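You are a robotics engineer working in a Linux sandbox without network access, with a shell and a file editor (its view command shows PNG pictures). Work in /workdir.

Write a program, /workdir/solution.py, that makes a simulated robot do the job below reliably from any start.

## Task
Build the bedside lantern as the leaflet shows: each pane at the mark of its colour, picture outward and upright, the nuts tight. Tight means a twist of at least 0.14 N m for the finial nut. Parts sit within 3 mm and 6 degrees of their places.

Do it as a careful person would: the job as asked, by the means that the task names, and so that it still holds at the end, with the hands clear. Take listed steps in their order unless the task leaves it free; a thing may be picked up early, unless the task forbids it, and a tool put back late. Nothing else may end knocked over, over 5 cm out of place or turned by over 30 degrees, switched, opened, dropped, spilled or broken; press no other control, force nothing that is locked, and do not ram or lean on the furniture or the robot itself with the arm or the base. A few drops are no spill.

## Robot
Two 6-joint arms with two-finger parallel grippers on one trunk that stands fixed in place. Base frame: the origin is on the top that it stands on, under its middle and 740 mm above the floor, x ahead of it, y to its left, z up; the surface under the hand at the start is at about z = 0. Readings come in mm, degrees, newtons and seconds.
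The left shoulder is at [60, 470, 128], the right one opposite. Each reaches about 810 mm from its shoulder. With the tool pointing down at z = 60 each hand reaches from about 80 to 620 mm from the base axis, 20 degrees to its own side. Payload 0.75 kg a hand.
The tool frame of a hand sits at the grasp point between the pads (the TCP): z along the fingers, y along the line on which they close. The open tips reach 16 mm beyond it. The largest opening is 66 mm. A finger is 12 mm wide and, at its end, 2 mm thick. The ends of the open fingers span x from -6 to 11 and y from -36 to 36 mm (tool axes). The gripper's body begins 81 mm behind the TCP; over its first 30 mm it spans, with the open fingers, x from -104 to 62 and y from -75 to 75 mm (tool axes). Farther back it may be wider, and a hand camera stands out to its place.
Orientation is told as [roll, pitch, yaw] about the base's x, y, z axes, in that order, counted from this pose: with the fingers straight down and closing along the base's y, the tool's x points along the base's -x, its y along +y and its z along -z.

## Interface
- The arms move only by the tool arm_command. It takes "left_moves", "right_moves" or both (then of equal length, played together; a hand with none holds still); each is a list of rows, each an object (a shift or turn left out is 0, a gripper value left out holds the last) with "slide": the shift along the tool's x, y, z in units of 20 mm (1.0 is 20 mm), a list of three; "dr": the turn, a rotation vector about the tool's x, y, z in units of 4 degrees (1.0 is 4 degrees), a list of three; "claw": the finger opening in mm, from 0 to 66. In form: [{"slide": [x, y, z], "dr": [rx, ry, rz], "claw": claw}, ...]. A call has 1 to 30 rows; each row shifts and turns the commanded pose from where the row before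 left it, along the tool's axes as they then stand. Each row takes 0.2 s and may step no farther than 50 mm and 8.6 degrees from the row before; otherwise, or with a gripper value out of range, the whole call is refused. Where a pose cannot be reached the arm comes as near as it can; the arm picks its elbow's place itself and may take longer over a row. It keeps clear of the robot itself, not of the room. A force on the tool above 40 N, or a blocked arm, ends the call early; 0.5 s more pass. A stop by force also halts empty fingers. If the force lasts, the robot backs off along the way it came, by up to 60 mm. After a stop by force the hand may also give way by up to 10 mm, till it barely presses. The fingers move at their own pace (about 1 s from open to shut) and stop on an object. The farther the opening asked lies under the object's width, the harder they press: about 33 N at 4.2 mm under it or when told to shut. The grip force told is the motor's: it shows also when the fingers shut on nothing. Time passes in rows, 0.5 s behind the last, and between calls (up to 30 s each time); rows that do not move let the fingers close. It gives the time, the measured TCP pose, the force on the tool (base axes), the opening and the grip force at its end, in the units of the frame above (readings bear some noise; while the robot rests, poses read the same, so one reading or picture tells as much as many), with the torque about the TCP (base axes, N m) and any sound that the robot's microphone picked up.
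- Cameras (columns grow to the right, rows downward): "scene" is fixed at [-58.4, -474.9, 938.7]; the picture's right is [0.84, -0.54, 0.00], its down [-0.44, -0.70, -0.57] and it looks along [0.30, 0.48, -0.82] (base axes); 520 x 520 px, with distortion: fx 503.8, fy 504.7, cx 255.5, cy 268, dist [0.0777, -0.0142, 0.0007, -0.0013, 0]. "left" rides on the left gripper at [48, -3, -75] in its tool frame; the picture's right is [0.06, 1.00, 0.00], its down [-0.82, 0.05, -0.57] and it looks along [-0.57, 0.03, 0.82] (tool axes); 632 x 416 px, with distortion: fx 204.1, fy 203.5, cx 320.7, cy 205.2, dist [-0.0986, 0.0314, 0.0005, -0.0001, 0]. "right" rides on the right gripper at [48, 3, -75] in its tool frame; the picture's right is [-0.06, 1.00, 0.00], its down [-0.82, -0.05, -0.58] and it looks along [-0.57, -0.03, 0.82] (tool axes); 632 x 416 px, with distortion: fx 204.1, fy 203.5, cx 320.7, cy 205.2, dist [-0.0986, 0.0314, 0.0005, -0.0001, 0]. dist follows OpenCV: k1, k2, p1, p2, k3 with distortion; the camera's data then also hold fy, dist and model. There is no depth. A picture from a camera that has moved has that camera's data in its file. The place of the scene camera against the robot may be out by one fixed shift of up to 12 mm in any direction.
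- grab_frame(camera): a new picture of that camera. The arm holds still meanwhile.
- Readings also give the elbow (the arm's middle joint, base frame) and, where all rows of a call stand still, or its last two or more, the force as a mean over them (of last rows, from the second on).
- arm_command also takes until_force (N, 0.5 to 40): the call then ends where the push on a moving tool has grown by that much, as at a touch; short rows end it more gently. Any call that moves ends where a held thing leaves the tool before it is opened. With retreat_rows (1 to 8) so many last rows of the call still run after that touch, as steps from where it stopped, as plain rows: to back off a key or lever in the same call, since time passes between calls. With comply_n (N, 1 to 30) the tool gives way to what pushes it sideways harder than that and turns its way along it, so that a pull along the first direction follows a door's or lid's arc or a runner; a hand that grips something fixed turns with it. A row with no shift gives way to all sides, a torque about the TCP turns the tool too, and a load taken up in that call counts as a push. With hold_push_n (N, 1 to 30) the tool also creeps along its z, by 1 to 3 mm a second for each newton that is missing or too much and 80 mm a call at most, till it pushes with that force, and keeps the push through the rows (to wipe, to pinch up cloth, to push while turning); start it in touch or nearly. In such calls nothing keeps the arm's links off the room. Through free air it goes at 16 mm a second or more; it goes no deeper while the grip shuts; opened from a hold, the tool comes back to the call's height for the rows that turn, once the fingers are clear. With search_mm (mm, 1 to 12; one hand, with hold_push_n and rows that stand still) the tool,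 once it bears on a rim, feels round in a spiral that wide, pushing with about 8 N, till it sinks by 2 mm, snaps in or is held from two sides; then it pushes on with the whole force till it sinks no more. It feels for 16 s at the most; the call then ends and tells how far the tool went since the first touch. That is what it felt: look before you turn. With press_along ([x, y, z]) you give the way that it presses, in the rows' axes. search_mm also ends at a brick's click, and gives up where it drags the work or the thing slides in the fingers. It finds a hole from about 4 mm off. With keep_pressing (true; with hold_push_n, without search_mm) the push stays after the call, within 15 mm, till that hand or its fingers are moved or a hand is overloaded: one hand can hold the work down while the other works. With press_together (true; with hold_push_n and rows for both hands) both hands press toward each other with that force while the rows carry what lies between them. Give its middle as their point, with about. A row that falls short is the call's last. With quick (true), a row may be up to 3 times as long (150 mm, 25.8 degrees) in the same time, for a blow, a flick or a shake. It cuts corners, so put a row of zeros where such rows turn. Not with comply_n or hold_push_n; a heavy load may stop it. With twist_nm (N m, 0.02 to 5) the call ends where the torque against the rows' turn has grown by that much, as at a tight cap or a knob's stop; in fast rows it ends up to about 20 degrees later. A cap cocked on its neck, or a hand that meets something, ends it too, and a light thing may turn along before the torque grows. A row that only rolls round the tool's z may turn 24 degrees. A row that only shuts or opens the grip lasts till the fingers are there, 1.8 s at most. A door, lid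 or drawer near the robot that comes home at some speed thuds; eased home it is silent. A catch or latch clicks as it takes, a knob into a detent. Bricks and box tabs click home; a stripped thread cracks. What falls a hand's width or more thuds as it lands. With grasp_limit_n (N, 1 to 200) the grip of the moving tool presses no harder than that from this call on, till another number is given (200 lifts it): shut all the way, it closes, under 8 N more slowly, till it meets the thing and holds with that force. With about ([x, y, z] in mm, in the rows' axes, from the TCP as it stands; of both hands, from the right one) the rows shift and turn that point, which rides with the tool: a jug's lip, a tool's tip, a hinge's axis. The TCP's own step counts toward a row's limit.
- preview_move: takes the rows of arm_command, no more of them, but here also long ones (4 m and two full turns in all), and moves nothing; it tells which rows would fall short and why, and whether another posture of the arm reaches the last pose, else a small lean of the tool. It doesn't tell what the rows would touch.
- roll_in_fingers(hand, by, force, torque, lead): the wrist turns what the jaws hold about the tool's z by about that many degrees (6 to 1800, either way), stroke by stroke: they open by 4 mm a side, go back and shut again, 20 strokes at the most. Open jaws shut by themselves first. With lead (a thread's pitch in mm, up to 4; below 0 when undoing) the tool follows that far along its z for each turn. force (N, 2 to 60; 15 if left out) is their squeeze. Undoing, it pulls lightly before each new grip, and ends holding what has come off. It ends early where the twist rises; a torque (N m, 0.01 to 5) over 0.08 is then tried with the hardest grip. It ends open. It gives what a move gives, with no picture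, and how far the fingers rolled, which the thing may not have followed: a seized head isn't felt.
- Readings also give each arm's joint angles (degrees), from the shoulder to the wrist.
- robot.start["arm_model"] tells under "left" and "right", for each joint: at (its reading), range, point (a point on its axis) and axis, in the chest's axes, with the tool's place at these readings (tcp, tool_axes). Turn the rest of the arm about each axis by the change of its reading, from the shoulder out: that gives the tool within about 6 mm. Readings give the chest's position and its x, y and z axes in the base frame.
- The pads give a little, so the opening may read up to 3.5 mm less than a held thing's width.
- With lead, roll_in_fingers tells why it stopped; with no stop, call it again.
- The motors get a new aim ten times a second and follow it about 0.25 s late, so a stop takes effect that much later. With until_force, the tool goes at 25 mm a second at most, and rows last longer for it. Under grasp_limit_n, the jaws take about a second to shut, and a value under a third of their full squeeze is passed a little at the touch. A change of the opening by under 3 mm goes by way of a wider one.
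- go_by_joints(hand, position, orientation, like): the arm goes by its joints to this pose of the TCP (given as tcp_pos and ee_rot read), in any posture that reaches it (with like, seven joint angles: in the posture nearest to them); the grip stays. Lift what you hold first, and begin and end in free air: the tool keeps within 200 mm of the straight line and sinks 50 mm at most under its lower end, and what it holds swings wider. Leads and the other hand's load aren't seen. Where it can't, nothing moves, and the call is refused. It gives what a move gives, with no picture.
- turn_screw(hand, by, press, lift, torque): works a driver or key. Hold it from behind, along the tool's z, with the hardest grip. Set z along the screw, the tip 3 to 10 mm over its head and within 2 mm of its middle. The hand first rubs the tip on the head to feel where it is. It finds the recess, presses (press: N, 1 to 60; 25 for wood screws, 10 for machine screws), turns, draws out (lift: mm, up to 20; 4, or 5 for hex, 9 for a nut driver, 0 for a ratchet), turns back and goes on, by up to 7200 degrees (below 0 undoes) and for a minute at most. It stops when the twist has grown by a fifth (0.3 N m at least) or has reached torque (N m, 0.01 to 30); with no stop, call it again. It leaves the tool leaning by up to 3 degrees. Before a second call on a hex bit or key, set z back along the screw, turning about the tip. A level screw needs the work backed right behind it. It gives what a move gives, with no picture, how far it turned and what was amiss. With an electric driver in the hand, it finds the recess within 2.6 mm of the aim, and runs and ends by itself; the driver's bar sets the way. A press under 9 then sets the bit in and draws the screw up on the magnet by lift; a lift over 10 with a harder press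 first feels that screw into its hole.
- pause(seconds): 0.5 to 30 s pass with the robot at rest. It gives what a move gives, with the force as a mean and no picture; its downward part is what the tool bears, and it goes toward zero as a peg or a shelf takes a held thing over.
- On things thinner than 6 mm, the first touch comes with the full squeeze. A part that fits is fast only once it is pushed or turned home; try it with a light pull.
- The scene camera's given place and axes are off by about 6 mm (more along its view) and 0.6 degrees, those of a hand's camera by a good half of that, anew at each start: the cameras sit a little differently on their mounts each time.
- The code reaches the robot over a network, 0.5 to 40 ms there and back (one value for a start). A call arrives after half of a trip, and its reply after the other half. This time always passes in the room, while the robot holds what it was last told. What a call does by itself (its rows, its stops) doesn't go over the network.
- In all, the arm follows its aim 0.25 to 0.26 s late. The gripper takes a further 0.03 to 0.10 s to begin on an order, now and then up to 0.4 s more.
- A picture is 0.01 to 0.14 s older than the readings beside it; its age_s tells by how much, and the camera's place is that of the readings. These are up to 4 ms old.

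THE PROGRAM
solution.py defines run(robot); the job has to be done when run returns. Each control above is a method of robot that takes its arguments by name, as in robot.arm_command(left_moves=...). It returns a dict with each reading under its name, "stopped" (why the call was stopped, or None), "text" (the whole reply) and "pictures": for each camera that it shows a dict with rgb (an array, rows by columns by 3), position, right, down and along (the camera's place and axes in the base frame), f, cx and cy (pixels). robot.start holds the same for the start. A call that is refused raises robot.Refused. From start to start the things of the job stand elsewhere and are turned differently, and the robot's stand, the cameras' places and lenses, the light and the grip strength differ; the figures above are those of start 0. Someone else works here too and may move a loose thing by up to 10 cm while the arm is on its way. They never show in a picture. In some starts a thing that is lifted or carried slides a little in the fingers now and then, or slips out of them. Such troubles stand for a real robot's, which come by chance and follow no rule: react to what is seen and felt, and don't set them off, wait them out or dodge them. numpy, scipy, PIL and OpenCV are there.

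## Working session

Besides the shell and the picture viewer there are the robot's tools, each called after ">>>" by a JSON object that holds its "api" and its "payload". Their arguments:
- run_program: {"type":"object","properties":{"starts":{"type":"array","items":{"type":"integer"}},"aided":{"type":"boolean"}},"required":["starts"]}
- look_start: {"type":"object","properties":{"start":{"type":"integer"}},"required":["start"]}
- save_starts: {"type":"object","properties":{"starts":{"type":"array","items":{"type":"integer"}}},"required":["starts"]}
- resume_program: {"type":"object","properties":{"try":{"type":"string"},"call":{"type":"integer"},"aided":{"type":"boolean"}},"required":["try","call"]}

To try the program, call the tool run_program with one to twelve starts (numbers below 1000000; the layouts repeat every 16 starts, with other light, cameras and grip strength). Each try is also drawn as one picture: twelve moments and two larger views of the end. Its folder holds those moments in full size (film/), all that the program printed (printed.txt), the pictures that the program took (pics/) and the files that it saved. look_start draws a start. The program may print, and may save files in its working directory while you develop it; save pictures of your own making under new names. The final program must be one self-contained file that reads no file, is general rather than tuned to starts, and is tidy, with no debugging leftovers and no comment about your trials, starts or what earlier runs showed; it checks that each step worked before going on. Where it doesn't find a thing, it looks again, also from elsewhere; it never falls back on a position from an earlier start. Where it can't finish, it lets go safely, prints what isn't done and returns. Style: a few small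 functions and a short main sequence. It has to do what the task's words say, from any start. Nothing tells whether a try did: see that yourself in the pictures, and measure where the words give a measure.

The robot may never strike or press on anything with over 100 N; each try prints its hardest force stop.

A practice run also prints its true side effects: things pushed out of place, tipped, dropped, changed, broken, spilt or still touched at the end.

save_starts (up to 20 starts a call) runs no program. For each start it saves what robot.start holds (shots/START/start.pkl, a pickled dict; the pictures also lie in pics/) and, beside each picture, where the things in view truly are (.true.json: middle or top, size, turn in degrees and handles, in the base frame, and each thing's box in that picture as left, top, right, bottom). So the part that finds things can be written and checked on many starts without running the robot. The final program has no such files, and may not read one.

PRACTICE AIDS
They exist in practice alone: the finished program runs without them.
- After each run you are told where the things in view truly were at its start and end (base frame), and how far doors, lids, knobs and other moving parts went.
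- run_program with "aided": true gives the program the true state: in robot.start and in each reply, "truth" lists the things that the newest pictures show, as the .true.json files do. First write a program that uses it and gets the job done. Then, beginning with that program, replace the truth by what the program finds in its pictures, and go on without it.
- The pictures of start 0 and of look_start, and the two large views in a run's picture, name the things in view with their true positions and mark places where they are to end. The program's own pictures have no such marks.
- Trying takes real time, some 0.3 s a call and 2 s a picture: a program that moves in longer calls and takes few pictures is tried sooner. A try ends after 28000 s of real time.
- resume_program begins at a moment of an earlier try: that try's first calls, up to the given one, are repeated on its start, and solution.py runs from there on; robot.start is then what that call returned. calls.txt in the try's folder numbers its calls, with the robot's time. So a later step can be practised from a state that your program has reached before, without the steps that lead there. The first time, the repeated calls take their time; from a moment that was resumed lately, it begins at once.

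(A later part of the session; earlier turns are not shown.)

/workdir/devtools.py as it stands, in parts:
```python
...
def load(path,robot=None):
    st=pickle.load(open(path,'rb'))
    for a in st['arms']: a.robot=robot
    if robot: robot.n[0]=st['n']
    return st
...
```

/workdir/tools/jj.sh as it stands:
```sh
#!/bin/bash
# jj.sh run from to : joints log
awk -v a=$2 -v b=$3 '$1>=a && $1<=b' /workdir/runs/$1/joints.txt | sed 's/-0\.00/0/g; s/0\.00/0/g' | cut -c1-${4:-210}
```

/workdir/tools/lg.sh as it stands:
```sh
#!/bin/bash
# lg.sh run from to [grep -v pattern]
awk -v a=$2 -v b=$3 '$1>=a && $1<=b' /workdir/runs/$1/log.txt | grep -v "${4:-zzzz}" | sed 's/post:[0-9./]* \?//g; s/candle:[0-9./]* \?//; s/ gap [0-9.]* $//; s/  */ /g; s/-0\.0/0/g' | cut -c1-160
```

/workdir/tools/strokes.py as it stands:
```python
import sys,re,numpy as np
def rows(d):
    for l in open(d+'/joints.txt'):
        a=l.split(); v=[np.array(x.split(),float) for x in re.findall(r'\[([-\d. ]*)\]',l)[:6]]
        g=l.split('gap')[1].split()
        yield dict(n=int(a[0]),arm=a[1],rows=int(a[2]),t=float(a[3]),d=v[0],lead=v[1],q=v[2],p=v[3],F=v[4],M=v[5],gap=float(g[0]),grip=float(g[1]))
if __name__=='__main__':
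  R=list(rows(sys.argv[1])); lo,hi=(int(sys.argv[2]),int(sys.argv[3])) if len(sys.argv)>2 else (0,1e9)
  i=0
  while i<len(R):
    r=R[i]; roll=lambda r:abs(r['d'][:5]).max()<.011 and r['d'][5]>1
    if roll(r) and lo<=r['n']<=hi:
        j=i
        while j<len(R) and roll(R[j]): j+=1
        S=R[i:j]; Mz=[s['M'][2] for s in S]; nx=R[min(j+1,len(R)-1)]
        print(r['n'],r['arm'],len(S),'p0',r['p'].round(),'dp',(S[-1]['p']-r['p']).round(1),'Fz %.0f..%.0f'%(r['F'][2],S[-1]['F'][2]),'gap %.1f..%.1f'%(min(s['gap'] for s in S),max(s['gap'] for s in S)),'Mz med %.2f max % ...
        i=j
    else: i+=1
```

```bash
cd /workdir && tools/lg.sh 050_start114 1876 1960; tools/jj.sh 050_start114 1876 1897 200
```

```text
1876 along -0.3 at [0.4 0.1 1.0] [0.1 -0.5 -0.3] F [-7 9 2]
1877 along -2.0 at [0.4 0.2 0.4] [0.2 -0.4 -0.3] F [-0 -0 13]
1879 track l 0.89 [-0.8 0.9 0.3 0.0 0.3 -0.5] tilt 0.6
1879 track r 0.87 [0.4 0 0 0 -0.2 0.0] tilt 0.5
1879 look l top frame:0.83/0.0
1879 look r top frame:0.85/0.0 nut:0.91/0.1 nut:0.36/0.0
1881 look l nut:0.76/0.8
1881 look r nut:0.26/0.0
1881 CHECK_HOLD l t 1851.1 gap 18.4 [324.8 53.4 178.7] [-1.0 0.1 0.3 0.6 0.4 -0.1] true[324 57 172]y-107.0t0 d[-0 3 0]
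1881 INSERTED nut depth 3.3 at [-0.6 -1.0 0.4] [0.2 -0.3 0.2] true[324 57 172]y-107.0t0 d[-0 3 0]
1881 THREAD True rise 4.2 F [-0 -0 13]
1881 SET_DOWN l t 1851.1 gap 18.4 [324.8 53.4 178.7] [-1.0 0.1 0.3 0.6 0.4 -0.1] true[324 57 172]y-107.0t0 d[-0 3 0]
1881 VARIANT 33 0
1890 TURN v 2 x 2.5 from 1882 thread 5.09 -> 4.31 twist 0.020
1894 track l 0.06 [0.0 0.0 0.0 0.0 0 0.0] tilt 0.5
1895 track r 0.21 [0.0 0.0 0.0 0.0 0 0.0] tilt 0.5
1895 MISHAP in new_stroke the base is not where it was
1895 MISHAP in tighten the base is not where it was
1899 RELEASE l t 1873.7 gap 35.8 [387.8 39.6 223.9] [-55.0 55.0 150.3 0 0 -165.0] true[386 -19 175]y-164.0t4 d[61 -73 4]
1899 BACK_OFF l t 1873.7 gap 35.8 [387.8 39.6 223.9] [-55.0 55.0 150.3 0 0 -165.0] true[386 -19 175]y-164.0t4 d[61 -73 4]
1905 look l base:0.82/0.3
1905 look l base:0.75/0.8
1905 look l base:0.84/0.3
1905 INSPECT base True [306.8 -14.0 8.6] tilt 0 true[307 -12 86]y134.0t0 d[-0 2 0]
1912 track r 0.80 [0.2 0.1 0.2 0.0 0 -0.1] tilt 0.2
1912 track r 0.84 [0.3 0.1 0.5 0.0 0 0] tilt 0.2
1912 track r 0.83 [0.1 0.0 0.0 0.0 0 0] tilt 0.2
1912 look r nut:0.51/1.4
1912 look r nut:0.86/1.0
1912 look r nut:0.52/0.1
1912 INSPECT nut True [384.6 -15.5 158.4] tilt 0 true[385 -13 171]y-168.0t0 d[0 3 1]
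1876 l 3 1850.3 d [0 0.35 0 0 0 0] lead [-0.09 0.74 -3.92 0 2.20 -0.21] q [-57 40 48 -0 93 -161] p [324.3 53.4 179.4] F [-7 9 2] M [-0.18 -0.06 -0.05] gap 18.4 33.0
1877 l 1 1851.1 d [0 -0.28 0.65 0 -0.60 0.01] lead [-0.15 0.51 -3.46 0.12 1.81 -0.26] q [-57 40 48 -1 93 -161] p [324.4 53.4 178.8] F [-0 -0 13] M [0.27 0.04 -0.04] gap 18.4 33.3
1882 l 1 1852.3 d [0.27 -1.79 2.92 -0.32 -1.81 0.43] lead [0.08 0.05 -2.74 -0.11 2.31 -0.08] q [-57 38 50 -1 91 -160] p [324.2 53.6 178.7] F [4 -9 11] M [0.23 0.11 -0.02] gap 18.4 32.9
1883 l 3 1853.5 d [-0.08 0 0 0.11 -2.31 45.00] lead [-0.25 0.49 -3.64 0.20 1.83 0.38] q [-57 38 51 -1 89 -116] p [326.8 52.6 177.8] F [-2 3 7] M [0.19 0.38 0.01] gap 17.6 33.3
1884 l 3 1854.6 d [0.25 0 0 -0.20 -1.83 45.00] lead [-0.21 0.53 -3.82 0.10 1.53 0.62] q [-57 38 51 -1 88 -71] p [330.8 50.1 177.3] F [-4 7 8] M [0.72 0.40 0.10] gap 18.0 33.0
1885 l 3 1855.7 d [0.21 0 0 -0.10 -1.53 45.00] lead [-0.07 0.53 -3.88 -0.20 1.41 0.25] q [-57 38 51 -1 86 -26] p [335.2 47.3 177.3] F [-5 9 5] M [0.69 0.02 0.04] gap 17.8 33.0
1886 l 3 1857.0 d [0.07 0 0 0.20 -1.41 45.00] lead [-1.05 0.48 -3.98 -0.13 2.31 0.19] q [-56 38 51 -1 84 19] p [348.3 46.0 177.0] F [-1 3 3] M [0.14 0.40 0] gap 17.8 33.4
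1887 l 3 1858.1 d [1.05 0 0 0.13 -2.31 45.00] lead [-0.23 0.20 -3.86 0.31 2.19 0.45] q [-55 38 51 -1 82 64] p [354.1 39.1 176.4] F [-3 5 -3] M [0.13 0.40 0.05] gap 18.6 33.3
1888 l 3 1859.2 d [0.23 0 0 -0.31 -2.19 45.00] lead [-0.06 0 -3.88 0.19 2.01 0.51] q [-55 38 51 -1 80 109] p [357.7 32.6 175.7] F [-2 2 -0] M [0.39 0.31 0] gap 19.2 33.3
1889 l 3 1860.4 d [0.06 0 0 -0.19 -2.01 45.00] lead [0.01 0.02 -4.21 0.11 2.28 0.36] q [-55 38 52 -1 77 154] p [360.4 26.5 175.5] F [-2 2 -2] M [0.22 0.11 0] gap 18.4 32.3
1890 l 2 1861.3 d [-0.01 0 0 -0.11 -2.28 5.55] lead [0.02 -0.19 -4.16 -0.16 1.96 -0.14] q [-55 38 52 -1 75 160] p [364.6 21.0 175.5] F [-6 8 -6] M [0.21 -0.12 0.04] gap 18.4 32.7
1891 l 2 1862.2 d [-0.02 -1.12 3.66 0.16 -1.96 0.14] lead [-0.01 -0.01 -2.91 0.03 2.69 -0.40] q [-55 37 54 -1 73 161] p [364.5 21.2 175.3] F [5 -10 9] M [0.53 -0.11 0.02] gap 18.4 32.9
1892 l 3 1864.6 d [0 0 0 0 0 0] lead [-0.03 0.11 -3.20 0.06 3.04 -0.74] q [-55 37 54 -1 72 161] p [364.6 21.2 175.0] F [3 -4 2] M [0.18 0.07 0.01] gap 36.4 0.0
1893 l 15 1868.2 d [0 0 0 0 -3.04 -320.14] lead [-2.59 0.24 -4.01 -0.87 1.84 -1.60] q [-53 37 55 -0 71 -158] p [388.2 34.7 172.7] F [-2 12 2] M [-0.03 -0.06 -0.19] gap 35.8 0.1
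1896 l 4 1869.8 d [2.68 -1.50 3.50 0.66 -1.82 1.64] lead [-0.54 -0.67 -2.78 -0.08 2.06 0.09] q [-52 36 57 -0 69 -158] p [391.5 39.3 166.2] F [6 -6 6] M [0.07 0.20 0] gap 36.2 0.2
1897 l 3 1870.9 d [0 0 0 0 0 0] lead [-0.66 -0.62 -3.21 0.13 2.49 -0.18] q [-52 36 58 -1 68 -158] p [391.7 39.7 164.5] F [3 -2 1] M [-0.10 -0.19 0.01] gap 35.6 0.0
```

```bash
cd /workdir && tools/lg.sh 050_start114 502 660 "look"
```

```text
502 RELEASE r t 557.5 gap 18.8 [263.0 -42.3 190.4] [55.0 0.0 22.0 0.0 0.0 0.0] true[261 -39 88]y0.0t1 d[-0 4 -2]
502 DONE green pane t 530.9 cpu 82 base [260.8 11.6 10.1 -0.4 0.3 -90.3]
502 PLAN blue pane [448 217 10] left lean 10.0 effort [0, 60] to [316 11 32] last 0.5 s
509 steer 0 moves, left [0.9 0.4 -7.9 0.2 0.0 0.3]
510 steer 0 moves, left [-0.7 0 0 0.2 0.0 0.2]
511 TAKE_HOLD l t 571.2 gap 1.8 [441.1 212.5 103.3] [-0.1 0 -1.0 0 -0.3 0] true[442 220 66]y-90.0t4 d[-2 3 -0]
513 along 30.0 at [-0.2 -0.8 29.1] [0.2 -0.1 0.1] F [1 -1 -4]
514 along 51.0 at [0.4 -1.0 50.4] [0.2 -0.1 0.1] F [1 0 -4]
516 CHECK_HOLD l t 574.8 gap 1.8 [441.4 211.6 153.7] [-2.0 0.6 1.2 -1.5 -1.2 -0.2] true[442 219 117]y-90.0t4 d[-4 5 3]
518 WATCH r t 584.6 gap 66.0 [169.2 -80.9 267.1] [-15.7 3.1 95.6 -122.0 122.1 -13.6] true[261 -41 89]y0.0t0 d[-56 -53 -151]
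520 track l 0.74 [-0.2 0.3 0.0 0.1 0 0] tilt 0.4
520 track r 0.77 [-0.2 0.2 -0.1 0 0.1 0.0] tilt 0.4
522 CHECK_HOLD l t 581.3 gap 1.8 [318.7 15.3 279.4] [1.4 0.3 -1.7 -1.5 0.5 -0.2] true[318 12 242]y90.0t2 d[0 4 -2]
522 INSERT blue pane l aside [0.0 0.0 0.0]
527 track l 0.79 [0.0 0.1 0.0 0.0 0 0.2] tilt 0.3
527 track r 0.77 [-0.1 0.0 0 0 0.0 -0.1] tilt 0.3
528 steer 1 moves, left [0.4 0.5 0.1 0.4 0.2 -0.1]
529 along 121.1 at [0 -0.2 121.7] [-0.3 0 0] F [-3 4 -1]
529 steer 0 moves, left [0 -0.2 0.0 0.3 0.3 0]
530 along 118.7 at [-0.9 0.5 117.5] [0.2 0.1 -0.1] F [-2 4 -2]
531 steer 1 moves, left [-0.3 0.1 0.5 0.3 0.4 0.2]
532 along 115.0 at [1.6 0.5 117.4] [-0.2 0.2 0.1] F [3 -5 6]
536 steer 4 moves, left [-0.3 0.5 0.1 0.4 0.4 0.1]
537 along 114.5 at [-0.7 -0.4 117.6] [0.3 0.4 -0.1] F [-5 7 -0]
539 steer 2 moves, left [0.2 0.3 -0.4 0.4 0.4 0.0]
540 along 114.2 at [-0.3 0.1 117.1] [0.2 0.3 0.0] F [0 -1 8]
540 steer 0 moves, left [0.1 0.3 0.0 0.3 0.4 0.0]
541 along 114.1 at [0.0 0 117.1] [0.1 0.3 0.0] F [-1 3 8]
541 steer 0 moves, left [0 -0.1 0.0 0.2 0.4 0.0]
542 along 114.1 at [0.7 1.0 117.0] [0.2 0.3 0.0] F [-3 7 8]
543 along 110 at [0.7 1.1 116.9] [0.2 0.3 -0.1] F [-4 6 14]
544 WIGGLE F [1 -1 20]
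545 along 110 at [3.3 1.9 116.9] [-0.4 0.4 -0.1] F [0 0 24]
547 track l 0.79 [-0.2 0.3 0.0 -0.1 0.0 0] tilt 0.4
547 track r 0.75 [0.3 0.0 0.0 0.0 0 -0.1] tilt 0.4
549 CHECK_HOLD l t 611.8 gap 1.8 [320.9 15.5 241.1] [1.8 0.3 -2.3 -1.2 0.7 -0.2] true[320 13 204]y90.0t0 d[-0 4 -2]
549 NOTIN blue pane depth 116 at [3.9 1.8 116.9] [-0.8 0.3 0.0] true[320 13 204]y90.0t0 d[-0 4 -2]
551 along 144.0 at [2.5 1.6 143.1] [-1.0 0.1 -0.3] F [-5 10 -6]
553 track l 0.76 [0 -0.4 0.0 0.0 0.0 0.1] tilt 0.3
553 track r 0.80 [0.1 0.1 0 0 0 0] tilt 0.4
555 CHECK_HOLD l t 615.2 gap 1.8 [320.9 17.4 267.4] [1.9 0.3 -2.6 -1.2 0.3 -0.3] true[320 15 231]y90.0t1 d[-0 4 -2]
555 INSERT blue pane l aside [0.0 0.0 0.0]
560 track l 0.78 [-0.1 0.2 0 0.1 0 0.0] tilt 0.3
560 track r 0.80 [0.0 0 0 0 0 0] tilt 0.3
561 steer 1 moves, left [0.7 -0.8 0.6 0.3 0.1 0.2]
562 along 121.2 at [0.3 1.2 122.7] [-0.3 -0.3 0.2] F [-1 1 0]
563 steer 1 moves, left [0.1 -0.6 -2.0 0.5 0.3 0.1]
564 along 117.3 at [-0.7 -0.1 117.3] [0.3 0.2 0.1] F [-5 8 -6]
565 steer 1 moves, left [-0.1 -0.2 -0.2 0.6 0.4 -0.1]
566 along 114.1 at [0.3 0.4 117.0] [0.3 0.2 0.0] F [-2 4 2]
569 steer 3 moves, left [-0.1 -0.4 -0.5 0.5 0.2 -0.1]
570 along 113.5 at [0.2 -0.8 116.7] [0.5 0.4 -0.3] F [-2 3 3]
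571 along 110 at [0.9 -0.1 116.1] [0.4 0.3 -0.2] F [1 -1 11]
572 WIGGLE F [-2 2 4]
574 track l 0.73 [-0.2 -0.1 0 0.1 0.0 0] tilt 0.3
574 track r 0.80 [0.1 0.1 0.0 0 0 0.0] tilt 0.3
576 CHECK_HOLD l t 635.1 gap 1.8 [316.8 13.4 235.4] [3.5 0.5 -3.2 -1.3 -5.4 -0.4] true[315 14 199]y90.0t7 d[-0 5 -2]
576 NOTIN blue pane depth 116 at [-3.1 -3.4 112.3] [5.9 1.0 -0.3] true[315 14 199]y90.0t7 d[-0 5 -2]
578 along 142.5 at [-3.8 -2.4 141.4] [5.7 0.7 -0.2] F [-6 10 -6]
580 track l 0.78 [0.0 0 0.0 0.1 0.0 0.0] tilt 0.2
580 track r 0.78 [0.1 0.0 0 0 0 0] tilt 0.3
582 CHECK_HOLD l t 638.2 gap 1.8 [317.7 14.6 264.2] [3.1 0.4 -2.9 -1.2 -5.4 -0.3] true[316 15 228]y90.0t6 d[-0 4 -2]
582 INSERT blue pane l aside [0.0 -0.6 0.0]
587 track l 0.79 [0.0 0.2 0.0 0 0 0.0] tilt 0.3
587 track r 0.78 [0 -0.2 0 0.0 0.0 0] tilt 0.3
588 steer 1 moves, left [0.5 -0.1 -0.5 0.5 -0.4 0.3]
589 along 119.8 at [0.8 -1.3 120.1] [-0.1 -0.4 0.2] F [-4 5 -3]
591 steer 2 moves, left [0.3 -0.3 0.1 0.4 -0.3 0.2]
592 along 117.2 at [0.3 -0.1 117.4] [0.4 -0.5 0.1] F [2 -4 3]
593 steer 1 moves, left [0.3 -0.1 -0.2 0.5 -0.3 0.1]
594 along 114.2 at [0.1 -0.4 116.7] [0.4 -0.2 0.1] F [-5 8 -2]
595 along 110 at [0.4 -0.2 116.2] [0.5 -0.3 0.1] F [-3 6 4]
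596 along 110 at [4.2 -1.6 112.7] [0.4 -0.3 -0.9] F [-3 1 8]
597 along 110 at [6.5 -2.2 110.6] [0.5 -0.2 -1.0] F [-2 3 5]
599 track l 0.75 [0 0.2 0 0 0 0.1] tilt 0.3
599 track r 0.81 [-0.1 -0.1 0 0.0 0.0 0] tilt 0.3
601 CHECK_HOLD l t 654.0 gap 1.8 [316.4 12.2 233.5] [5.6 0.7 -4.4 -1.5 -11.9 -0.3] true[315 12 198]y89.0t8 d[-0 4 -3]
601 NOTIN blue pane depth 116 at [-1.9 -2.8 112.4] [6.8 0.2 -1.1] true[315 12 198]y89.0t8 d[-0 4 -3]
603 along 142.7 at [-2.5 -2.8 142.0] [6.7 -0.1 -1.6] F [-6 9 -6]
605 track l 0.82 [0.3 -0.2 0.0 0.0 0 0.0] tilt 0.3
605 track r 0.81 [-0.2 0.0 0.0 0 0.0 0] tilt 0.3
607 CHECK_HOLD l t 657.4 gap 1.8 [316.6 13.2 262.8] [4.6 0.4 -3.5 -1.3 -12.2 -0.3] true[315 13 228]y89.0t8 d[-1 4 -1]
607 INSERT blue pane l aside [0.5 0.7 0.0]
612 track l 0.81 [-0.2 -0.2 0.0 0 0.0 -0.1] tilt 0.3
612 track r 0.80 [0.1 0.1 0 0.0 0.0 0.0] tilt 0.3
612 steer 0 moves, left [1.7 -1.0 0.0 -0.2 -0.1 -0.1]
613 along 120.6 at [1.6 1.9 121.8] [-0.4 -0.6 -0.2] F [-1 3 -0]
615 steer 2 moves, left [-0.1 -0.3 -1.4 0.6 0.3 0.1]
616 along 117.4 at [0.6 0.3 118.4] [0.2 0.0 -0.2] F [-4 5 -3]
616 steer 0 moves, left [-0.3 -0.2 0.0 0.5 0.1 -0.2]
617 along 115.4 at [0.8 0.4 118.4] [0.3 0.1 0.0] F [-4 6 -2]
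617 steer 0 moves, left [-0.2 -0.3 0.0 0.6 0.2 0.0]
618 along 115.4 at [2.1 1.1 118.1] [0.1 0 -0.1] F [-4 7 1]
621 steer 3 moves, left [-0.1 -0.4 -0.2 0.6 0.3 0]
622 along 114.8 at [0.8 0.4 117.7] [0.4 0.2 0] F [0 0 8]
622 steer 0 moves, left [-0.2 -0.4 0.0 0.6 0.3 0]
623 along 114.7 at [0.8 0.8 117.2] [0.4 0.2 -0.2] F [0 2 9]
625 steer 2 moves, left [0.3 -0.3 0.0 0.5 0.3 0.2]
626 along 114.2 at [0.9 1.1 117.2] [0.4 0.2 0.2] F [-3 4 10]
627 WIGGLE F [2 -1 9]
628 along 110 at [-1.7 3.4 111.3] [1.2 0.7 0.7] F [-1 2 10]
630 track l 0.80 [0.2 0.2 0 0 0.0 -0.2] tilt 0.3
630 track r 0.77 [0.0 -0.3 0.1 0.0 0 0.1] tilt 0.3
632 CHECK_HOLD l t 681.9 gap 1.8 [322.9 20.0 233.2] [2.8 0.3 -4.4 -1.3 -3.5 -0.2] true[322 13 199]y91.0t7 d[0 4 -2]
632 NOTIN blue pane depth 116 at [10.6 3.7 112.8] [-7.7 0.7 0.6] true[322 13 199]y91.0t7 d[0 4 -2]
634 along 142.8 at [9.6 3.0 141.6] [-8.0 0.7 0.3] F [-6 7 -4]
636 track l 0.84 [-0.3 0.3 0 0 0 0.2] tilt 0.3
636 track r 0.81 [0.2 -0.3 0 0.0 0 0] tilt 0.3
638 CHECK_HOLD l t 685.2 gap 1.8 [323.6 21.6 261.9] [2.3 0.3 -4.0 -1.3 -3.0 -0.2] true[322 14 228]y91.0t8 d[-1 3 -2]
638 INSERT blue pane l aside [-1.0 -0.1 0.0]
643 track l 0.83 [0.5 -0.5 0.0 0 -0.1 -0.1] tilt 0.4
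643 track r 0.80 [-0.1 0.0 0.0 0.0 0.0 0.0] tilt 0.4
643 steer 0 moves, left [1.5 -0.3 0.0 0.0 0 -0.1]
644 along 120.9 at [-0.5 1.6 122.5] [-0.4 -0.5 0.1] F [-1 2 -1]
645 steer 1 moves, left [0.8 -0.4 -1.0 0.3 0.1 0.1]
646 along 118.2 at [-0.5 0.0 119.2] [-0.1 -0.1 -0.1] F [-3 4 -2]
647 steer 1 moves, left [-0.2 0.0 -1.3 0.4 0.3 0.0]
648 along 114.9 at [-1.3 0.0 116.8] [0.2 0.1 -0.1] F [-1 4 1]
649 along 110 at [0.4 0.1 115.6] [0.3 0.1 0.1] F [-3 5 4]
650 along 110 at [2.5 -0.5 113.8] [0.2 0.1 -0.2] F [-1 0 8]
651 along 110 at [5.9 -1.6 111.1] [0.1 0.1 -0.9] F [3 -6 12]
652 WIGGLE F [2 -7 10]
654 track l 0.74 [-0.6 0.2 0 0 0.1 0.2] tilt 0.4
654 track r 0.78 [0.1 0.1 0.0 0.0 0 0.0] tilt 0.4
656 CHECK_HOLD l t 701.4 gap 1.8 [315.8 10.6 229.8] [6.4 0.6 -5.6 -1.5 -12.5 -0.3] true[315 12 196]y90.0t10 d[1 5 -3]
656 NOTIN blue pane depth 116 at [-3.7 -4.5 110.2] [9.4 1.0 -0.8] true[315 12 196]y90.0t10 d[1 5 -3]
658 along 140.6 at [-4.9 -5.6 139.5] [9.2 0.8 -0.9] F [-5 9 -6]
660 track l 0.77 [-0.2 0.3 0 0.0 0.0 0.0] tilt 0.3
660 track r 0.79 [0.1 -0.1 0 0.0 0 0.0] tilt 0.3
```

```bash
cd /workdir && cat > /tmp/lead.py <<'EOF'
import sys,glob,re; sys.path[:0]=['/workdir/tools']
from strokes import *
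for d in sorted(glob.glob(f'/workdir/runs/{sys.argv[1]}_start*')):
    R=list(rows(d)); out=[]
    for arm in 'lr':
        bad=False
        A=[r for r in R if r['arm']==arm]
        for i,r in enumerate(A):
            w=np.array([x['lead'] for x in A[i:i+6]]); m=abs(np.median(w,0))
            b=bool(np.any(m>(1.2,2.5,2.0,1.2,1.2,2.5)))
            if b!=bad: out.append(f"{arm}{r['n']}{'+' if b else '-'}"+(str(np.median(w,0).round(1)) if b else '')); bad=b
    print(d[14:],*out)
EOF
python3 /tmp/lead.py 050; python3 /tmp/lead.py 043; cat runs/050_start*/joints.txt | sed 's/.*gap [0-9.]* [-0-9.]*//' | sed 's/[-0-9.]\+/N/g' | sort | uniq -c | sort -rn | head -20 | cut -c1-330
```

```text
050_start114 l907+[-0.1 -1.5 -1.9  0.4  1.3  0.4] l909- l966+[-0.1 -1.2 -1.9  0.5  1.3  0.3] l979- l991+[-0.  -1.4 -2.   0.2  1.3  0.1] l1004- l1025+[-0.  -1.3 -1.9  0.3  1.2  0.2] l1045- l1059+[-0.1 -1.2 -1.9  0.3  1.3  0.6] l1085- l1086+[-0.1 -1.4 -2.   0.4  1.3  0.2] l1113- l1121+[-0.  -0.9 -2.1  0.3  1.   0.7] l1181- l1182+[-0.3 -0.8 -2.3  0.8  1.  -1.5] l1208- l1221+[-0.6  0.  -1.1  1.4  0.3 -1.5] l1342- l1345+[-0.2 -1.  -2.1  0.2  1.4 -0.7]
050_start115 l133+[-1.3 -1.4  0.6 -0.3 -0.1 -0. ] l156-
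050_start116 l144+[-1.3 -1.4  0.6 -0.4 -0.  -0.2] l163-
050_start117 l99+[-1.7 -0.5 -0.  -0.5 -0.2 -0. ] l116- r1524+[ 0.2 -1.1 -2.2  0.1  1.1  0. ] r1526-
050_start119 l859+[ 0.3 -0.8  0.2  1.3  0.3 -1.4] l868- l1241+[-0.2  0.4 -1.4  1.3  0.3 -1.4] l1245- l1259+[-0.3  0.5 -1.2  1.4  0.2 -1.5] l1272- l1330+[-0.  -1.  -0.7  1.2 -0.1 -1.4] l1342- l1350+[-0.1  0.1 -1.2  1.3 -0.  -1.2] l1365- l1375+[ 0.1 -0.2 -1.3  1.3 -0.  -1.5] l1376- l1379+[-0.  -0.1 -1.2  1.4 -0.1 -1.6] l1381- l1473+[-0.3  1.4  0.6  1.3 -0.2 -0.5] l1481- r125+[ 1.8 -0.3 -0.3  0.5 -0.5  0.1] r136-
050_start120 l92+[-1.6 -1.  -0.2 -0.4  0.3 -0.1] l117-
050_start121 l1888+[-1.6  0.  -0.9  0.3  0.3 -2.2] r89+[ 1.2 -1.7  0.1  0.5  0.1  0.1] r110-
050_start124 l784+[-0.   0.4 -2.1 -0.   0.7  0.1] l797-
050_start125 r92+[-1.8  0.5 -0.9 -0.5 -0.2  0.2] r123-
050_start126 r256+[-1.5 -1.1  0.9 -0.2  0.   0.2] r275- r1024+[-0.1 -2.6  1.   0.1 -0.6 -0.1] r1029- r1303+[ 0.  -2.5  0.6  0.  -0.3  0. ] r1307-
050_start127 l684+[ 0.2 -2.7  1.1 -0.2 -0.4 -0.1] l695- l1102+[-0.  -2.7  0.9 -0.4 -0.3 -0.4] l1146- l1192+[ 0.2 -2.6  1.2 -0.4 -0.4 -0.2] l1196- l1228+[ 0.3 -2.6  1.  -0.3 -0.4  0. ] l1232- r92+[-1.5 -0.3 -0.5 -0.3  0.  -0.3] r111-
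050_start97 l133+[-1.4 -0.9  0.3 -0.8  0.1  0.3] l148- l1460+[-2.2  1.3  0.2 -1.  -0.1 -0.1] l1472- l2220+[-1.4  0.6 -0.8 -0.6 -0.4 -1.2] l2229- l2429+[-1.4 -0.8 -0.3  0.1  0.4 -1.4] r767+[-0.1 -2.8  0.2  0.1  0.1 -0.2] r770- r1525+[-1.  -0.8 -1.1 -0.1  1.3 -1.2] r1543- r1586+[-0.3 -2.6 -0.1 -0.1  0.5 -0.4] r1589- r1610+[-0.3 -2.6  0.1 -0.1  0.4 -0.4] r1613- r2327+[-1.6 -0.8 -0.9  0.2  1.2 -1.6] r2343- r2377+[-1.6 -0.8 -0.9 -0.2  1.2 -1.6] r2392- r2430+[-1.6 -1.1 -0.3 -0.3  1.2 -1.6]
043_start103 l1031+[ 0.3 -0.8 -1.4 -0.   1.2  0. ] l1038- l1043+[ 0.1 -1.  -1.2  0.1  1.2 -0.4] l1048- l1077+[ 0.  -1.1 -1.2 -0.   1.2 -0.2] l1079- l1088+[-0.2 -0.3 -0.4  0.4  1.2 -0.3] l1099- l1115+[-0.2 -0.7 -1.8  0.3  1.4 -0.2] l1119- l1294+[-0.1 -0.6 -1.8  0.   1.3 -0.2] l1296- l1297+[-0.1 -0.7 -1.7 -0.   1.2  0. ] l1307- l1308+[-0.1 -0.3 -1.1  0.   1.2 -0.1] l1339- l1351+[ 0.  -0.7 -1.4  0.1  1.2  0.3] l1366- l1373+[-0.2 -0.6 -1.8  0.2  1.4  0.1] l1405- l1409+[-0.1 -0.2 -1.7  0.4  1.2  0.2] l1426- l1429+[-0.2 -0.5 -1.8  0.2  1.3  0.1] l1461- l1486+[-0.2 -0.9 -1.6 -0.   1.4 -0.1] l1489- l1539+[-0.4 -0.4 -1.7  0.1  1.6 -0.6] l2047- l2049+[-0.  -1.2 -1.1  0.   1.3 -0.2] l2088- l2100+[-0.1 -1.5 -1.3  0.1  1.4 -0.3] l2122- l2130+[-0.2 -1.6 -0.9  0.   1.2 -0.4] l2166- l2171+[-0.3 -1.5 -1.3  0.1  1.4 -0.4] l2192- l2195+[-0.1 -1.8 -0.9 -0.2  1.3  0. ] r151+[ 1.9  0.3 -0.3  0.5 -0.5  0.2] r166-
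043_start106 l2141+[-1.4 -0.4 -1.2  0.3  0.5 -1.1] r95+[ 1.4 -1.   0.1  0.4  0.4  0.1] r122-
043_start107 l99+[-1.2 -1.3 -0.2 -0.4  0.4 -0.1] l116- l1444+[ 0.1 -0.8 -1.2  0.2  1.3  0.3] l1448- l1808+[ 0.3 -0.  -0.4 -0.   1.2  0.7] l1813- l2622+[ 0.3 -2.7  0.4 -0.1  0.3  0.7] l2633- l2738+[ 1.3 -0.2 -0.8 -0.2  1.2  1.2]
043_start108 r1953+[ 1.6 -0.2 -0.4 -0.2  0.4  2.6]
043_start110 l147+[ 1.3  0.3 -0.4  0.5 -0.2  0.1] l162-
043_start111 l100+[ 1.4  0.3 -1.1  0.4 -0.3  0.5] l120- l1674+[ 1.5 -0.3 -0.7 -0.4  0.9  2.2]
043_start96 l1003+[ 0.  -2.5  0.8 -0.4 -0.4 -0.1] l1012- r1704+[ 0.7 -1.1 -0.4  0.2  1.3  1.1]
043_start97 l136+[-1.3 -0.5  0.4 -0.5  0.  -0.2] l155- l1239+[ 1.3  0.1 -0.1  0.7  0.3  1. ] l1248- l2178+[-0.   0.1 -0.4 -1.4  0.6 -0.3] l2183- r1800+[ 1.3  0.2 -0.4  0.5  0.2  0.2] r1809-
  16366 
      6  stopped in row N (left hand): the force on the tool passed its limit at N N (the readings are from after the stop); the commanded pose is now the measured one
      5  stopped in row N (right hand): the force on the tool passed its limit at N N (the readings are from after the stop); the commanded pose is now the measured one
      5  stopped in row N (left hand): the held thing left the tool; the commanded pose is now the measured one
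      1  stopped in row N (right hand): the arm was blocked (hand on something outside); the commanded pose is now the measured one
```

```bash
cd /workdir && awk '$2=="l"' runs/050_start114/joints.txt | awk '$1>=500 && $1<=850' | sed 's/-0\.00/0/g; s/0\.00/0/g; s/ M \[.*//' | cut -c1-150 | awk 'NR<=62'
```

```text
504 l 14 564.9 d [44.60 48.99 -59.39 -36.47 63.29 105.71] lead [-0.03 -0.25 -1.32 0.06 0.52 0.26] q [-38 34 59 10 90 50] p [443.4 212.5 170.5] F [-6 5
506 l 3 566.1 d [-0.83 -1.99 5.06 1.05 -4.39 -1.06] lead [-0.17 -1.72 -0.36 0.21 0.07 -0.07] q [-39 33 63 11 86 50] p [440.4 212.5 153.9] F [7 -5 2]
507 l 3 567.3 d [0.02 0.93 1.63 0.02 -2.06 -0.58] lead [-0.15 -0.83 -0.59 0.23 0.31 -0.37] q [-39 33 65 11 84 49] p [440.6 212.2 143.9] F [3 -2 2]
509 l 5 568.9 d [0.19 1.91 4.06 0.05 -5.19 -1.30] lead [0.03 -0.33 -0.44 0.27 0.17 -0.58] q [-39 35 69 11 79 48] p [440.7 211.7 112.1] F [1 -0 3]
510 l 2 569.8 d [0 0.39 0.93 0.05 -1.30 -0.25] lead [0.04 -0.39 -0.36 0.28 0.14 -0.47] q [-39 35 70 11 78 48] p [440.8 211.5 104.1] F [-0 0 2]
511 l 3 571.2 d [0 0 0 0 0 0] lead [0.01 -0.44 -0.48 0.07 0.19 -0.15] q [-39 35 70 11 78 48] p [441.1 212.5 103.3] F [-2 0 4]
512 l 2 572.1 d [-0.01 -0.80 0 -0.07 -0.19 0.15] lead [0 -1.22 -0.50 -0.01 0.03 -0.09] q [-39 35 70 11 78 48] p [441.1 212.5 103.3] F [0 -1 1]
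513 l 5 573.6 d [-0.02 -2.03 -4.24 -0.26 5.14 1.04] lead [-0.02 -1.88 -1.19 0.06 0.45 0.08] q [-39 34 67 11 82 49] p [440.9 212.1 132.4] F [1 -1 -4]
514 l 3 574.8 d [-0.01 -0.66 -3.19 -0.06 3.78 0.70] lead [-0.05 -2.01 -1.09 0.06 0.49 0.05] q [-39 33 63 11 86 49] p [441.4 211.8 153.7] F [1 0 -4]
517 l 26 581.3 d [-19.91 12.48 -42.64 -16.06 17.99 -200.48] lead [-0.10 0.09 -2.06 -0.18 0.80 -0.55] q [-58 44 22 -5 104 -151] p [318.0 15.5 279.6] F 
523 l 4 586.9 d [-0.38 -7.75 15.31 1.59 -9.20 0.50] lead [-0.30 -1.89 -0.62 0.36 -0.06 -0.20] q [-59 38 36 -4 95 -150] p [316.0 22.3 260.3] F [7 -11 5
524 l 3 588.1 d [-0.09 1.52 0.72 0.13 -0.75 0.25] lead [-0.10 -0.31 -0.89 -0.05 0.18 -0.07] q [-59 38 37 -3 94 -150] p [316.0 20.7 255.8] F [-2 3 -1]
525 l 1 588.8 d [0.37 1.06 -1.22 -0.62 0.54 0.13] lead [0.13 -0.25 -1.42 -0.10 0.60 0.04] q [-59 39 36 -4 95 -150] p [316.9 17.7 250.8] F [-6 8 -6]
528 l 3 590.3 d [0 -0.01 0 0.20 0.41 -0.09] lead [0 -0.39 -1.09 -0.02 0.19 -0.10] q [-59 39 36 -4 95 -150] p [317.6 20.2 250.8] F [-5 8 -5]
529 l 3 591.4 d [0 0.56 0 0 0 0] lead [-0.02 -0.38 -0.99 0.16 0.19 -0.04] q [-59 40 35 -4 95 -150] p [317.9 18.7 246.4] F [-3 4 -1]
530 l 3 592.7 d [0 0.33 0 0 0 0] lead [-0.04 -0.36 -1.26 0 0.27 -0.13] q [-59 40 36 -4 95 -150] p [318.7 18.8 242.2] F [-2 4 -2]
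531 l 3 593.9 d [0 0 0 -0.14 -0.08 -0.08] lead [-0.03 -0.47 -0.99 0.04 0.04 0.13] q [-59 40 35 -4 95 -151] p [318.2 18.2 242.7] F [-4 8 -4]
532 l 3 595.0 d [0 0.33 0 0 0 0] lead [-0.05 -0.21 -1.02 0.12 0.45 0.01] q [-59 40 35 -4 95 -150] p [318.8 16.9 242.1] F [3 -5 6]
533 l 3 596.1 d [0 0 0 0.05 0.28 0.09] lead [-0.02 -0.18 -1.06 0.08 0.68 -0.17] q [-59 40 36 -4 95 -150] p [318.7 17.2 242.1] F [1 -2 4]
534 l 3 597.3 d [0 -0.01 0 0.02 0.21 -0.14] lead [-0.05 -0.20 -1.04 0.16 0.84 -0.14] q [-59 40 36 -4 95 -150] p [318.7 17.3 242.1] F [-1 2 2]
535 l 3 598.4 d [0 0 0 0.03 0.19 0.01] lead [-0.04 -0.22 -0.96 0.18 0.62 0.07] q [-59 40 35 -4 96 -151] p [318.1 18.3 242.2] F [1 -1 5]
536 l 3 599.6 d [0 0.01 0 0.04 -0.09 0.17] lead [-0.02 -0.15 -1.06 0.14 0.61 0.14] q [-59 40 36 -4 96 -150] p [318.2 18.4 242.2] F [-1 2 0]
537 l 3 600.7 d [0 0.33 0 0 0 0] lead [-0.06 -0.01 -0.70 0.22 0.29 -0.07] q [-59 40 35 -4 96 -150] p [318.3 18.4 242.3] F [-5 7 -0]
538 l 3 601.8 d [0 0 0 0 -0.12 -0.09] lead [-0.09 0.02 -0.88 0.24 0.54 -0.19] q [-59 40 35 -4 95 -150] p [318.8 17.8 241.8] F [4 -4 11]
539 l 3 603.0 d [0 0 0 -0.03 0.07 -0.09] lead [-0.07 0.06 -0.91 0.14 0.53 -0.17] q [-59 40 35 -4 96 -150] p [318.6 18.2 241.9] F [-2 3 1]
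540 l 3 604.1 d [0 0.33 0 0 0 0] lead [-0.06 0.41 -0.98 0.14 0.57 -0.17] q [-59 40 35 -4 95 -150] p [318.5 18.2 241.8] F [0 -1 8]
541 l 3 605.2 d [0 0.33 0 0 0 0] lead [-0.06 0.80 -1.09 0.19 0.71 -0.16] q [-59 40 36 -4 95 -150] p [318.4 18.0 241.8] F [-1 3 8]
542 l 3 606.4 d [0 0.33 0 0 0 0] lead [-0.09 0.66 -0.31 0.15 0.31 -0.18] q [-59 40 35 -4 96 -150] p [319.4 17.2 241.7] F [-3 7 8]
543 l 3 607.5 d [0 0.76 0 0 0 0] lead [-0.11 1.39 -0.27 0.17 0.30 -0.30] q [-59 41 35 -4 96 -150] p [319.6 17.2 241.6] F [-4 6 14]
544 l 13 610.7 d [0 0 0 0 0 0] lead [-0.32 1.54 -0.62 0.76 0.96 -0.15] q [-58 40 35 -5 95 -150] p [320.1 16.0 241.5] F [1 -1 20]
545 l 3 611.8 d [0 0.75 0 0 0 0] lead [-0.26 2.07 -0.25 0.58 0.80 -0.39] q [-58 41 35 -5 95 -150] p [320.5 15.5 241.5] F [0 0 24]
550 l 4 614.1 d [0.36 -3.35 -0.20 -0.74 -0.83 0.50] lead [0.09 -0.67 -1.48 -0.08 0.68 -0.03] q [-58 40 36 -5 95 -150] p [319.9 16.0 241.7] F [6 -9 8]
551 l 3 615.2 d [0.02 3.90 -11.23 -0.19 7.73 -0.73] lead [-0.04 0.51 -2.91 -0.11 1.32 -0.60] q [-58 43 26 -5 102 -150] p [320.5 17.3 267.3] F [-5 10 -
556 l 3 617.3 d [-0.57 -7.00 11.83 1.03 -7.51 0.14] lead [-0.27 -1.50 -1.19 0.16 0.20 -0.22] q [-59 38 36 -4 95 -150] p [316.3 23.0 259.8] F [7 -11 5]
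557 l 3 618.4 d [0 1.69 0.75 -0.28 -0.82 0.42] lead [-0.27 0.32 -1.69 0.13 0.61 -0.24] q [-59 38 37 -4 94 -150] p [316.2 21.3 254.7] F [1 -2 3]
558 l 1 619.2 d [0.01 1.03 -1.47 0.18 0.71 -0.21] lead [-0.21 0.20 -2.21 0.22 0.99 -0.44] q [-59 39 36 -4 94 -150] p [317.8 18.4 249.4] F [-5 8 -6]
561 l 3 620.6 d [0 -0.01 0 0.07 0.34 -0.19] lead [-0.22 -0.25 -1.38 0.13 0.43 -0.15] q [-59 39 36 -4 95 -150] p [318.2 19.1 249.7] F [-6 9 -5]
562 l 3 621.7 d [0 0.51 0 0 0 0] lead [-0.26 -0.07 -1.39 0.08 0.47 -0.22] q [-59 39 36 -4 95 -150] p [319.1 18.7 246.6] F [-1 1 0]
563 l 3 622.9 d [0 0 0 -0.15 0.19 0.13] lead [-0.21 -0.03 -1.83 0.06 0.87 -0.16] q [-59 39 36 -4 95 -150] p [318.2 18.4 244.6] F [2 -5 2]
564 l 3 624.0 d [0 0.36 0 0 0 0] lead [-0.27 -0.02 -1.82 0.06 0.64 -0.16] q [-59 40 36 -4 95 -150] p [318.6 18.7 241.3] F [-5 8 -6]
565 l 3 625.1 d [0 0 0 -0.05 -0.09 0.11] lead [-0.24 -0.46 -1.12 0.08 0.13 -0.20] q [-59 40 35 -4 96 -150] p [318.7 17.7 241.1] F [-5 10 -6]
566 l 3 626.3 d [0 0.33 0 0 0 0] lead [-0.26 -0.03 -1.32 0.03 0.37 -0.13] q [-59 40 35 -4 95 -150] p [319.1 17.7 241.0] F [-2 4 2]
567 l 3 627.4 d [0 0 0 -0.03 0.08 0.01] lead [-0.23 -0.02 -1.39 -0.01 0.51 -0.09] q [-59 40 36 -4 95 -150] p [318.9 17.5 240.7] F [2 -4 9]
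568 l 3 628.5 d [0 0 0 0.01 0.09 0.02] lead [-0.22 0 -1.45 0 0.64 -0.06] q [-59 40 36 -4 95 -150] p [318.8 17.5 240.6] F [-2 3 1]
569 l 3 629.7 d [0 0 0 0.02 0.08 0.03] lead [-0.18 -0.09 -1.30 -0.02 0.57 -0.09] q [-59 40 35 -4 95 -150] p [318.6 17.4 240.5] F [-2 2 1]
570 l 3 630.8 d [0 0.33 0 0 0 0] lead [-0.21 0.04 -0.93 0.14 0.19 -0.29] q [-59 40 35 -4 96 -150] p [318.3 17.4 240.7] F [-2 3 3]
571 l 3 632.0 d [0 0.73 0 0 0 0] lead [-0.21 0.77 -1.05 0.09 0.46 -0.20] q [-59 40 35 -4 96 -150] p [318.8 16.9 240.1] F [1 -1 11]
572 l 13 635.1 d [0 0 0 0 0 0] lead [0.01 0.35 -1.27 0.66 1.00 0.11] q [-59 41 35 -5 95 -150] p [316.5 13.1 235.5] F [-2 2 4]
577 l 2 636.9 d [0.06 -1.69 0.85 -0.73 -0.99 0.14] lead [0.14 -1.04 -0.91 -0.20 0.39 -0.29] q [-59 41 36 -5 95 -150] p [316.2 13.1 235.6] F [5 -13 8]
578 l 4 638.2 d [0.01 4.33 -12.69 -0.22 8.76 -0.82] lead [-0.02 0.27 -2.62 -0.31 1.31 -0.22] q [-59 44 25 -5 102 -151] p [317.4 14.4 264.6] F [-6 10 -
583 l 3 640.2 d [1.34 -13.14 22.52 -2.37 -17.60 2.29] lead [-0.11 -1.73 -0.74 -0.05 -0.02 -0.44] q [-57 32 46 -7 86 -148] p [315.8 23.6 259.9] F [6 -8
584 l 3 641.4 d [-0.22 1.15 1.01 0.21 -1.05 -0.48] lead [-0.35 -0.43 -0.98 0.15 0.12 -0.50] q [-57 32 47 -7 85 -149] p [316.5 23.0 254.8] F [2 -2 3]
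585 l 2 642.3 d [-0.23 1.36 -1.15 0.19 0.32 0.17] lead [-0.29 -0.07 -1.77 0.20 0.57 -0.24] q [-58 33 46 -7 85 -149] p [316.4 19.1 248.1] F [-5 8 -5]
588 l 3 643.7 d [0 -0.01 0 0.26 0.25 -0.05] lead [-0.20 -0.20 -1.60 -0.09 0.40 0.03] q [-58 33 46 -7 85 -149] p [316.8 20.2 247.2] F [-5 7 -6]
589 l 3 644.9 d [0 0.47 0 0 0 0] lead [-0.22 -0.18 -1.59 0.22 0.43 0.02] q [-58 34 46 -7 85 -149] p [316.6 18.9 243.3] F [-4 5 -3]
590 l 3 646.0 d [0 0 0 0.14 0.09 0.21] lead [-0.22 -0.15 -1.65 0.12 0.59 -0.34] q [-58 34 46 -7 85 -148] p [317.4 19.3 243.2] F [-5 7 -5]
591 l 3 647.1 d [0 -0.01 0 -0.06 0.11 -0.24] lead [-0.20 -0.28 -1.39 0.04 0.44 -0.06] q [-58 34 46 -7 85 -149] p [317.2 19.2 243.4] F [1 -1 2]
592 l 3 648.3 d [0 0.33 0 0 0 0] lead [-0.18 -0.30 -1.33 0 0.40 -0.17] q [-58 34 46 -7 86 -149] p [317.6 18.6 240.6] F [2 -4 3]
593 l 3 649.4 d [0 0 0 -0.04 0.09 0.03] lead [-0.21 -0.27 -1.41 0.02 0.50 -0.09] q [-58 34 46 -7 85 -149] p [317.5 18.8 240.4] F [1 -2 2]
594 l 3 650.5 d [0 0.33 0 0 0 0] lead [-0.31 -0.05 -1.33 0.22 0.41 -0.21] q [-58 34 46 -7 86 -149] p [317.8 18.7 239.9] F [-5 8 -2]
595 l 3 651.7 d [0 0.73 0 0 0 0] lead [-0.23 0.58 -1.23 0.06 0.39 -0.12] q [-58 34 46 -7 86 -149] p [317.8 18.3 239.5] F [-3 6 4]
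596 l 3 652.8 d [0 0.68 0 0 0 0] lead [0.01 0.74 -1.10 0.30 0.77 -0.91] q [-58 35 46 -7 85 -148] p [316.5 14.6 236.0] F [-3 1 8]
```

```bash
cd /workdir && cat tools/replay.py; python3 - <<'EOF'
import pickle
f=open('/workdir/runs/050_start114/replies.pkl','rb'); s=pickle.load(f)
print(s['text'][:1500]); print(s['arm_model']['left'])
for i in range(530): r=pickle.load(f)
print(r)
EOF
```

```text
"""replay(run, upto): re-runs the program of a run on its recorded replies; raises Done after call `upto`."""
import sys,pickle,os,types,cv2,numpy as np
def use_old(run):
    m=types.ModuleType('main'); sys.modules['main']=m; exec(compile(open(f'/workdir/runs/{run}/main_copy.txt').read(),f'/workdir/runs/{run}/main_copy.txt','exec'),m.__dict__); return m
class Done(BaseException): pass
def records(run):
    f=open(f'/workdir/runs/{run}/replies.pkl','rb'); st=pickle.load(f); R=[]
    while True:
        try: R.append(pickle.load(f))
        except EOFError: return st,R
class Tape:
    class Refused(Exception): pass
    def __init__(s,run,n=0,upto=10**9,strict=True):
        s.run=run; s.start,s.R=records(run); s.n=[n]; s.upto=upto; s.strict=strict
        d=f'/workdir/runs/{run}/pics/'; F=sorted((f for f in os.listdir(d) if f.endswith('.png') and not f.startswith('000_')),key=lambda f:int(f.split('_')[0]))
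        s.files=dict(zip([i+1 for i,x in enumerate(s.R) if x[0]=='grab_frame'],[d+f for f in F]))
    def __reduce__(s): return (int,())
    def __getattr__(s,k):
        if k.startswith('_'): raise AttributeError(k)
        def call(**kw):
            if s.n[0]>=min(s.upto,len(s.R)): raise Done
            k0,kw0,r=s.R[s.n[0]]; s.n[0]+=1; r=dict(r,text='')
            assert not s.strict or (k0==k and kw0.keys()==kw.keys()),('diverged',s.n[0],k,k0)
            if k0=='grab_frame':
                c=kw0['camera']; r['pictures']={c:dict(r['pictures'][c],rgb=cv2.imread(s.files[s.n[0]])[...,::-1].copy())}
            return r
        return call
def locals_at(tb):
    out={}
    while tb: out[tb.tb_frame.f_code.co_name]=dict(tb.tb_frame.f_locals); tb=tb.tb_next
    return out
def replay(run,upto,M):
    t=Tape(run,0,upto)
    try: M.run(t)
    except Done as e: return t,locals_at(e.__traceback__)
    return t,None
clock: 0.0
left_tcp_pos: [357.5, 215.2, 228.2]
left_ee_rot: [0.6, 0.6, -0.2]
left_contact_force: [0.1, 0.1, -0.1]
left_moment: [0.0, 0.0, 0.01]
left_finger_gap: 66.0
left_grip_force: 0.1
left_joint angles: [40.6, 6.8, 0.0, 81.4, -0.1, 92.6, 40.3]
left_elbow: [131.9, 408.1, 419.0]
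right_tcp_pos: [339.5, -95.8, 227.3]
right_ee_rot: [-0.7, 0.7, 0.2]
right_contact_force: [0.4, 0.6, 0.8]
right_moment: [0.04, 0.02, -0.01]
right_finger_gap: 66.0
right_grip_force: 0.0
right_joint angles: [53.2, 23.5, 0.0, 57.4, 0.2, 100.1, 53.0]
right_elbow: [164.0, -330.1, 378.9]
chest position: [0.0, 0.1, 127.9]
chest axes: [[1.0, 0.0, 0.0], [0.0, 1.0, 0.0], [0.0, 0.0, 1.0]]
{'at': [40.58, 6.84, 0.0, 81.36, -0.06, 92.65, 40.28], 'range': [[-175.0, 175.0], [-104.0, 70.0], [0.0, 0.0], [2.0, 178.0], [-175.0, 175.0], [-105.0, 126.0], [-175.0, 175.0]], 'point': [[60.0, 470.0, -48.0], [60.0, 470.0, 0.0], [60.0, 470.0, 0.0], [132.1, 408.3, 290.8], [283.9, 278.2, 297.1], [359.8, 213.2, 300.2], [358.7, 214.3, 195.5]], 'axis': [[0.0, 0.0, -1.0], [0.6505, 0.7595, 0.0], [0.0, 0.0, 0.0], [0.6505, 0.7595, 0.0], [-0.7591, 0.6502, -0.0313], [0.6505, 0.7595, 0.001], [0.0107, -0.0105, 0.9999]], 'slides': [False, False, False, False, False, False, False], 'tcp': [357.7, 215.3, 100.5], 'tool_axes': [[-0.9999, 0.0043, 0.0099], [0.0044, 0.9999, 0.0105], [-0.0099, 0.0105, -0.9999]]}
('arm_command', {'left_moves': [{'slide': [np.float64(0.000545702763050926), np.float64(-0.005139330070306869), np.float64(0.060881489411292476)], 'dr': [np.float64(-0.01663084525506835), np.float64(-0.02820833747646627), np.float64(0.24775339911120178)], 'claw': 0}, {'slide': [np.float64(0.0006388589624679141), np.float64(-0.007695231700787985), np.float64(0.09132480361077314)], 'dr': [np.float64(-0.02468794387622101), np.float64(-0.042465156953531154), np.float64(-0.42836932154772883)], 'claw': 0}, {'slide': [np.float64(3.552713678800501e-16), np.float64(-2.842170943040401e-15), np.float64(0.0)], 'dr': [np.float64(-7.472973588341944e-17), np.float64(-1.1134850551522167e-16), np.float64(0.17499999999999538)], 'claw':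 0}]}, {'stopped': None, 'clock': 592.7, 'left_tcp_pos': [317.8, 20.5, 240.8], 'left_ee_rot': [-1.2, 9.8, 90.8], 'left_contact_force': [-2.1, 3.6, -1.5], 'left_moment': [0.02, -0.02, 0.01], 'left_finger_gap': 1.8, 'left_grip_force': 33.7, 'left_joint angles': [58.7, 28.6, 0.0, 47.0, 4.0, 95.2, 150.2], 'left_elbow': [161.9, 302.9, 362.9], 'right_tcp_pos': [166.7, -85.8, 255.8], 'right_ee_rot': [2.5, -56.1, 27.0], 'right_contact_force': [-0.3, -3.4, 0.5], 'right_moment': [-0.08, 0.04, -0.12], 'right_finger_gap': 66.0, 'right_grip_force': 0.0, 'right_joint angles': [96.9, -9.2, 0.0, 112.0, -58.3, 63.8, 89.7], 'right_elbow': [58.9, -459.0, 433.9], "left joints allow a turn about the tool's z of": [320.0, -20.0], 'chest position': [0.0, 0.1, 127.9], 'chest axes': [[1.0, 0.0, 0.0], [0.0, 1.0, 0.0], [0.0, 0.0, 1.0]], 'pictures': {}})
```

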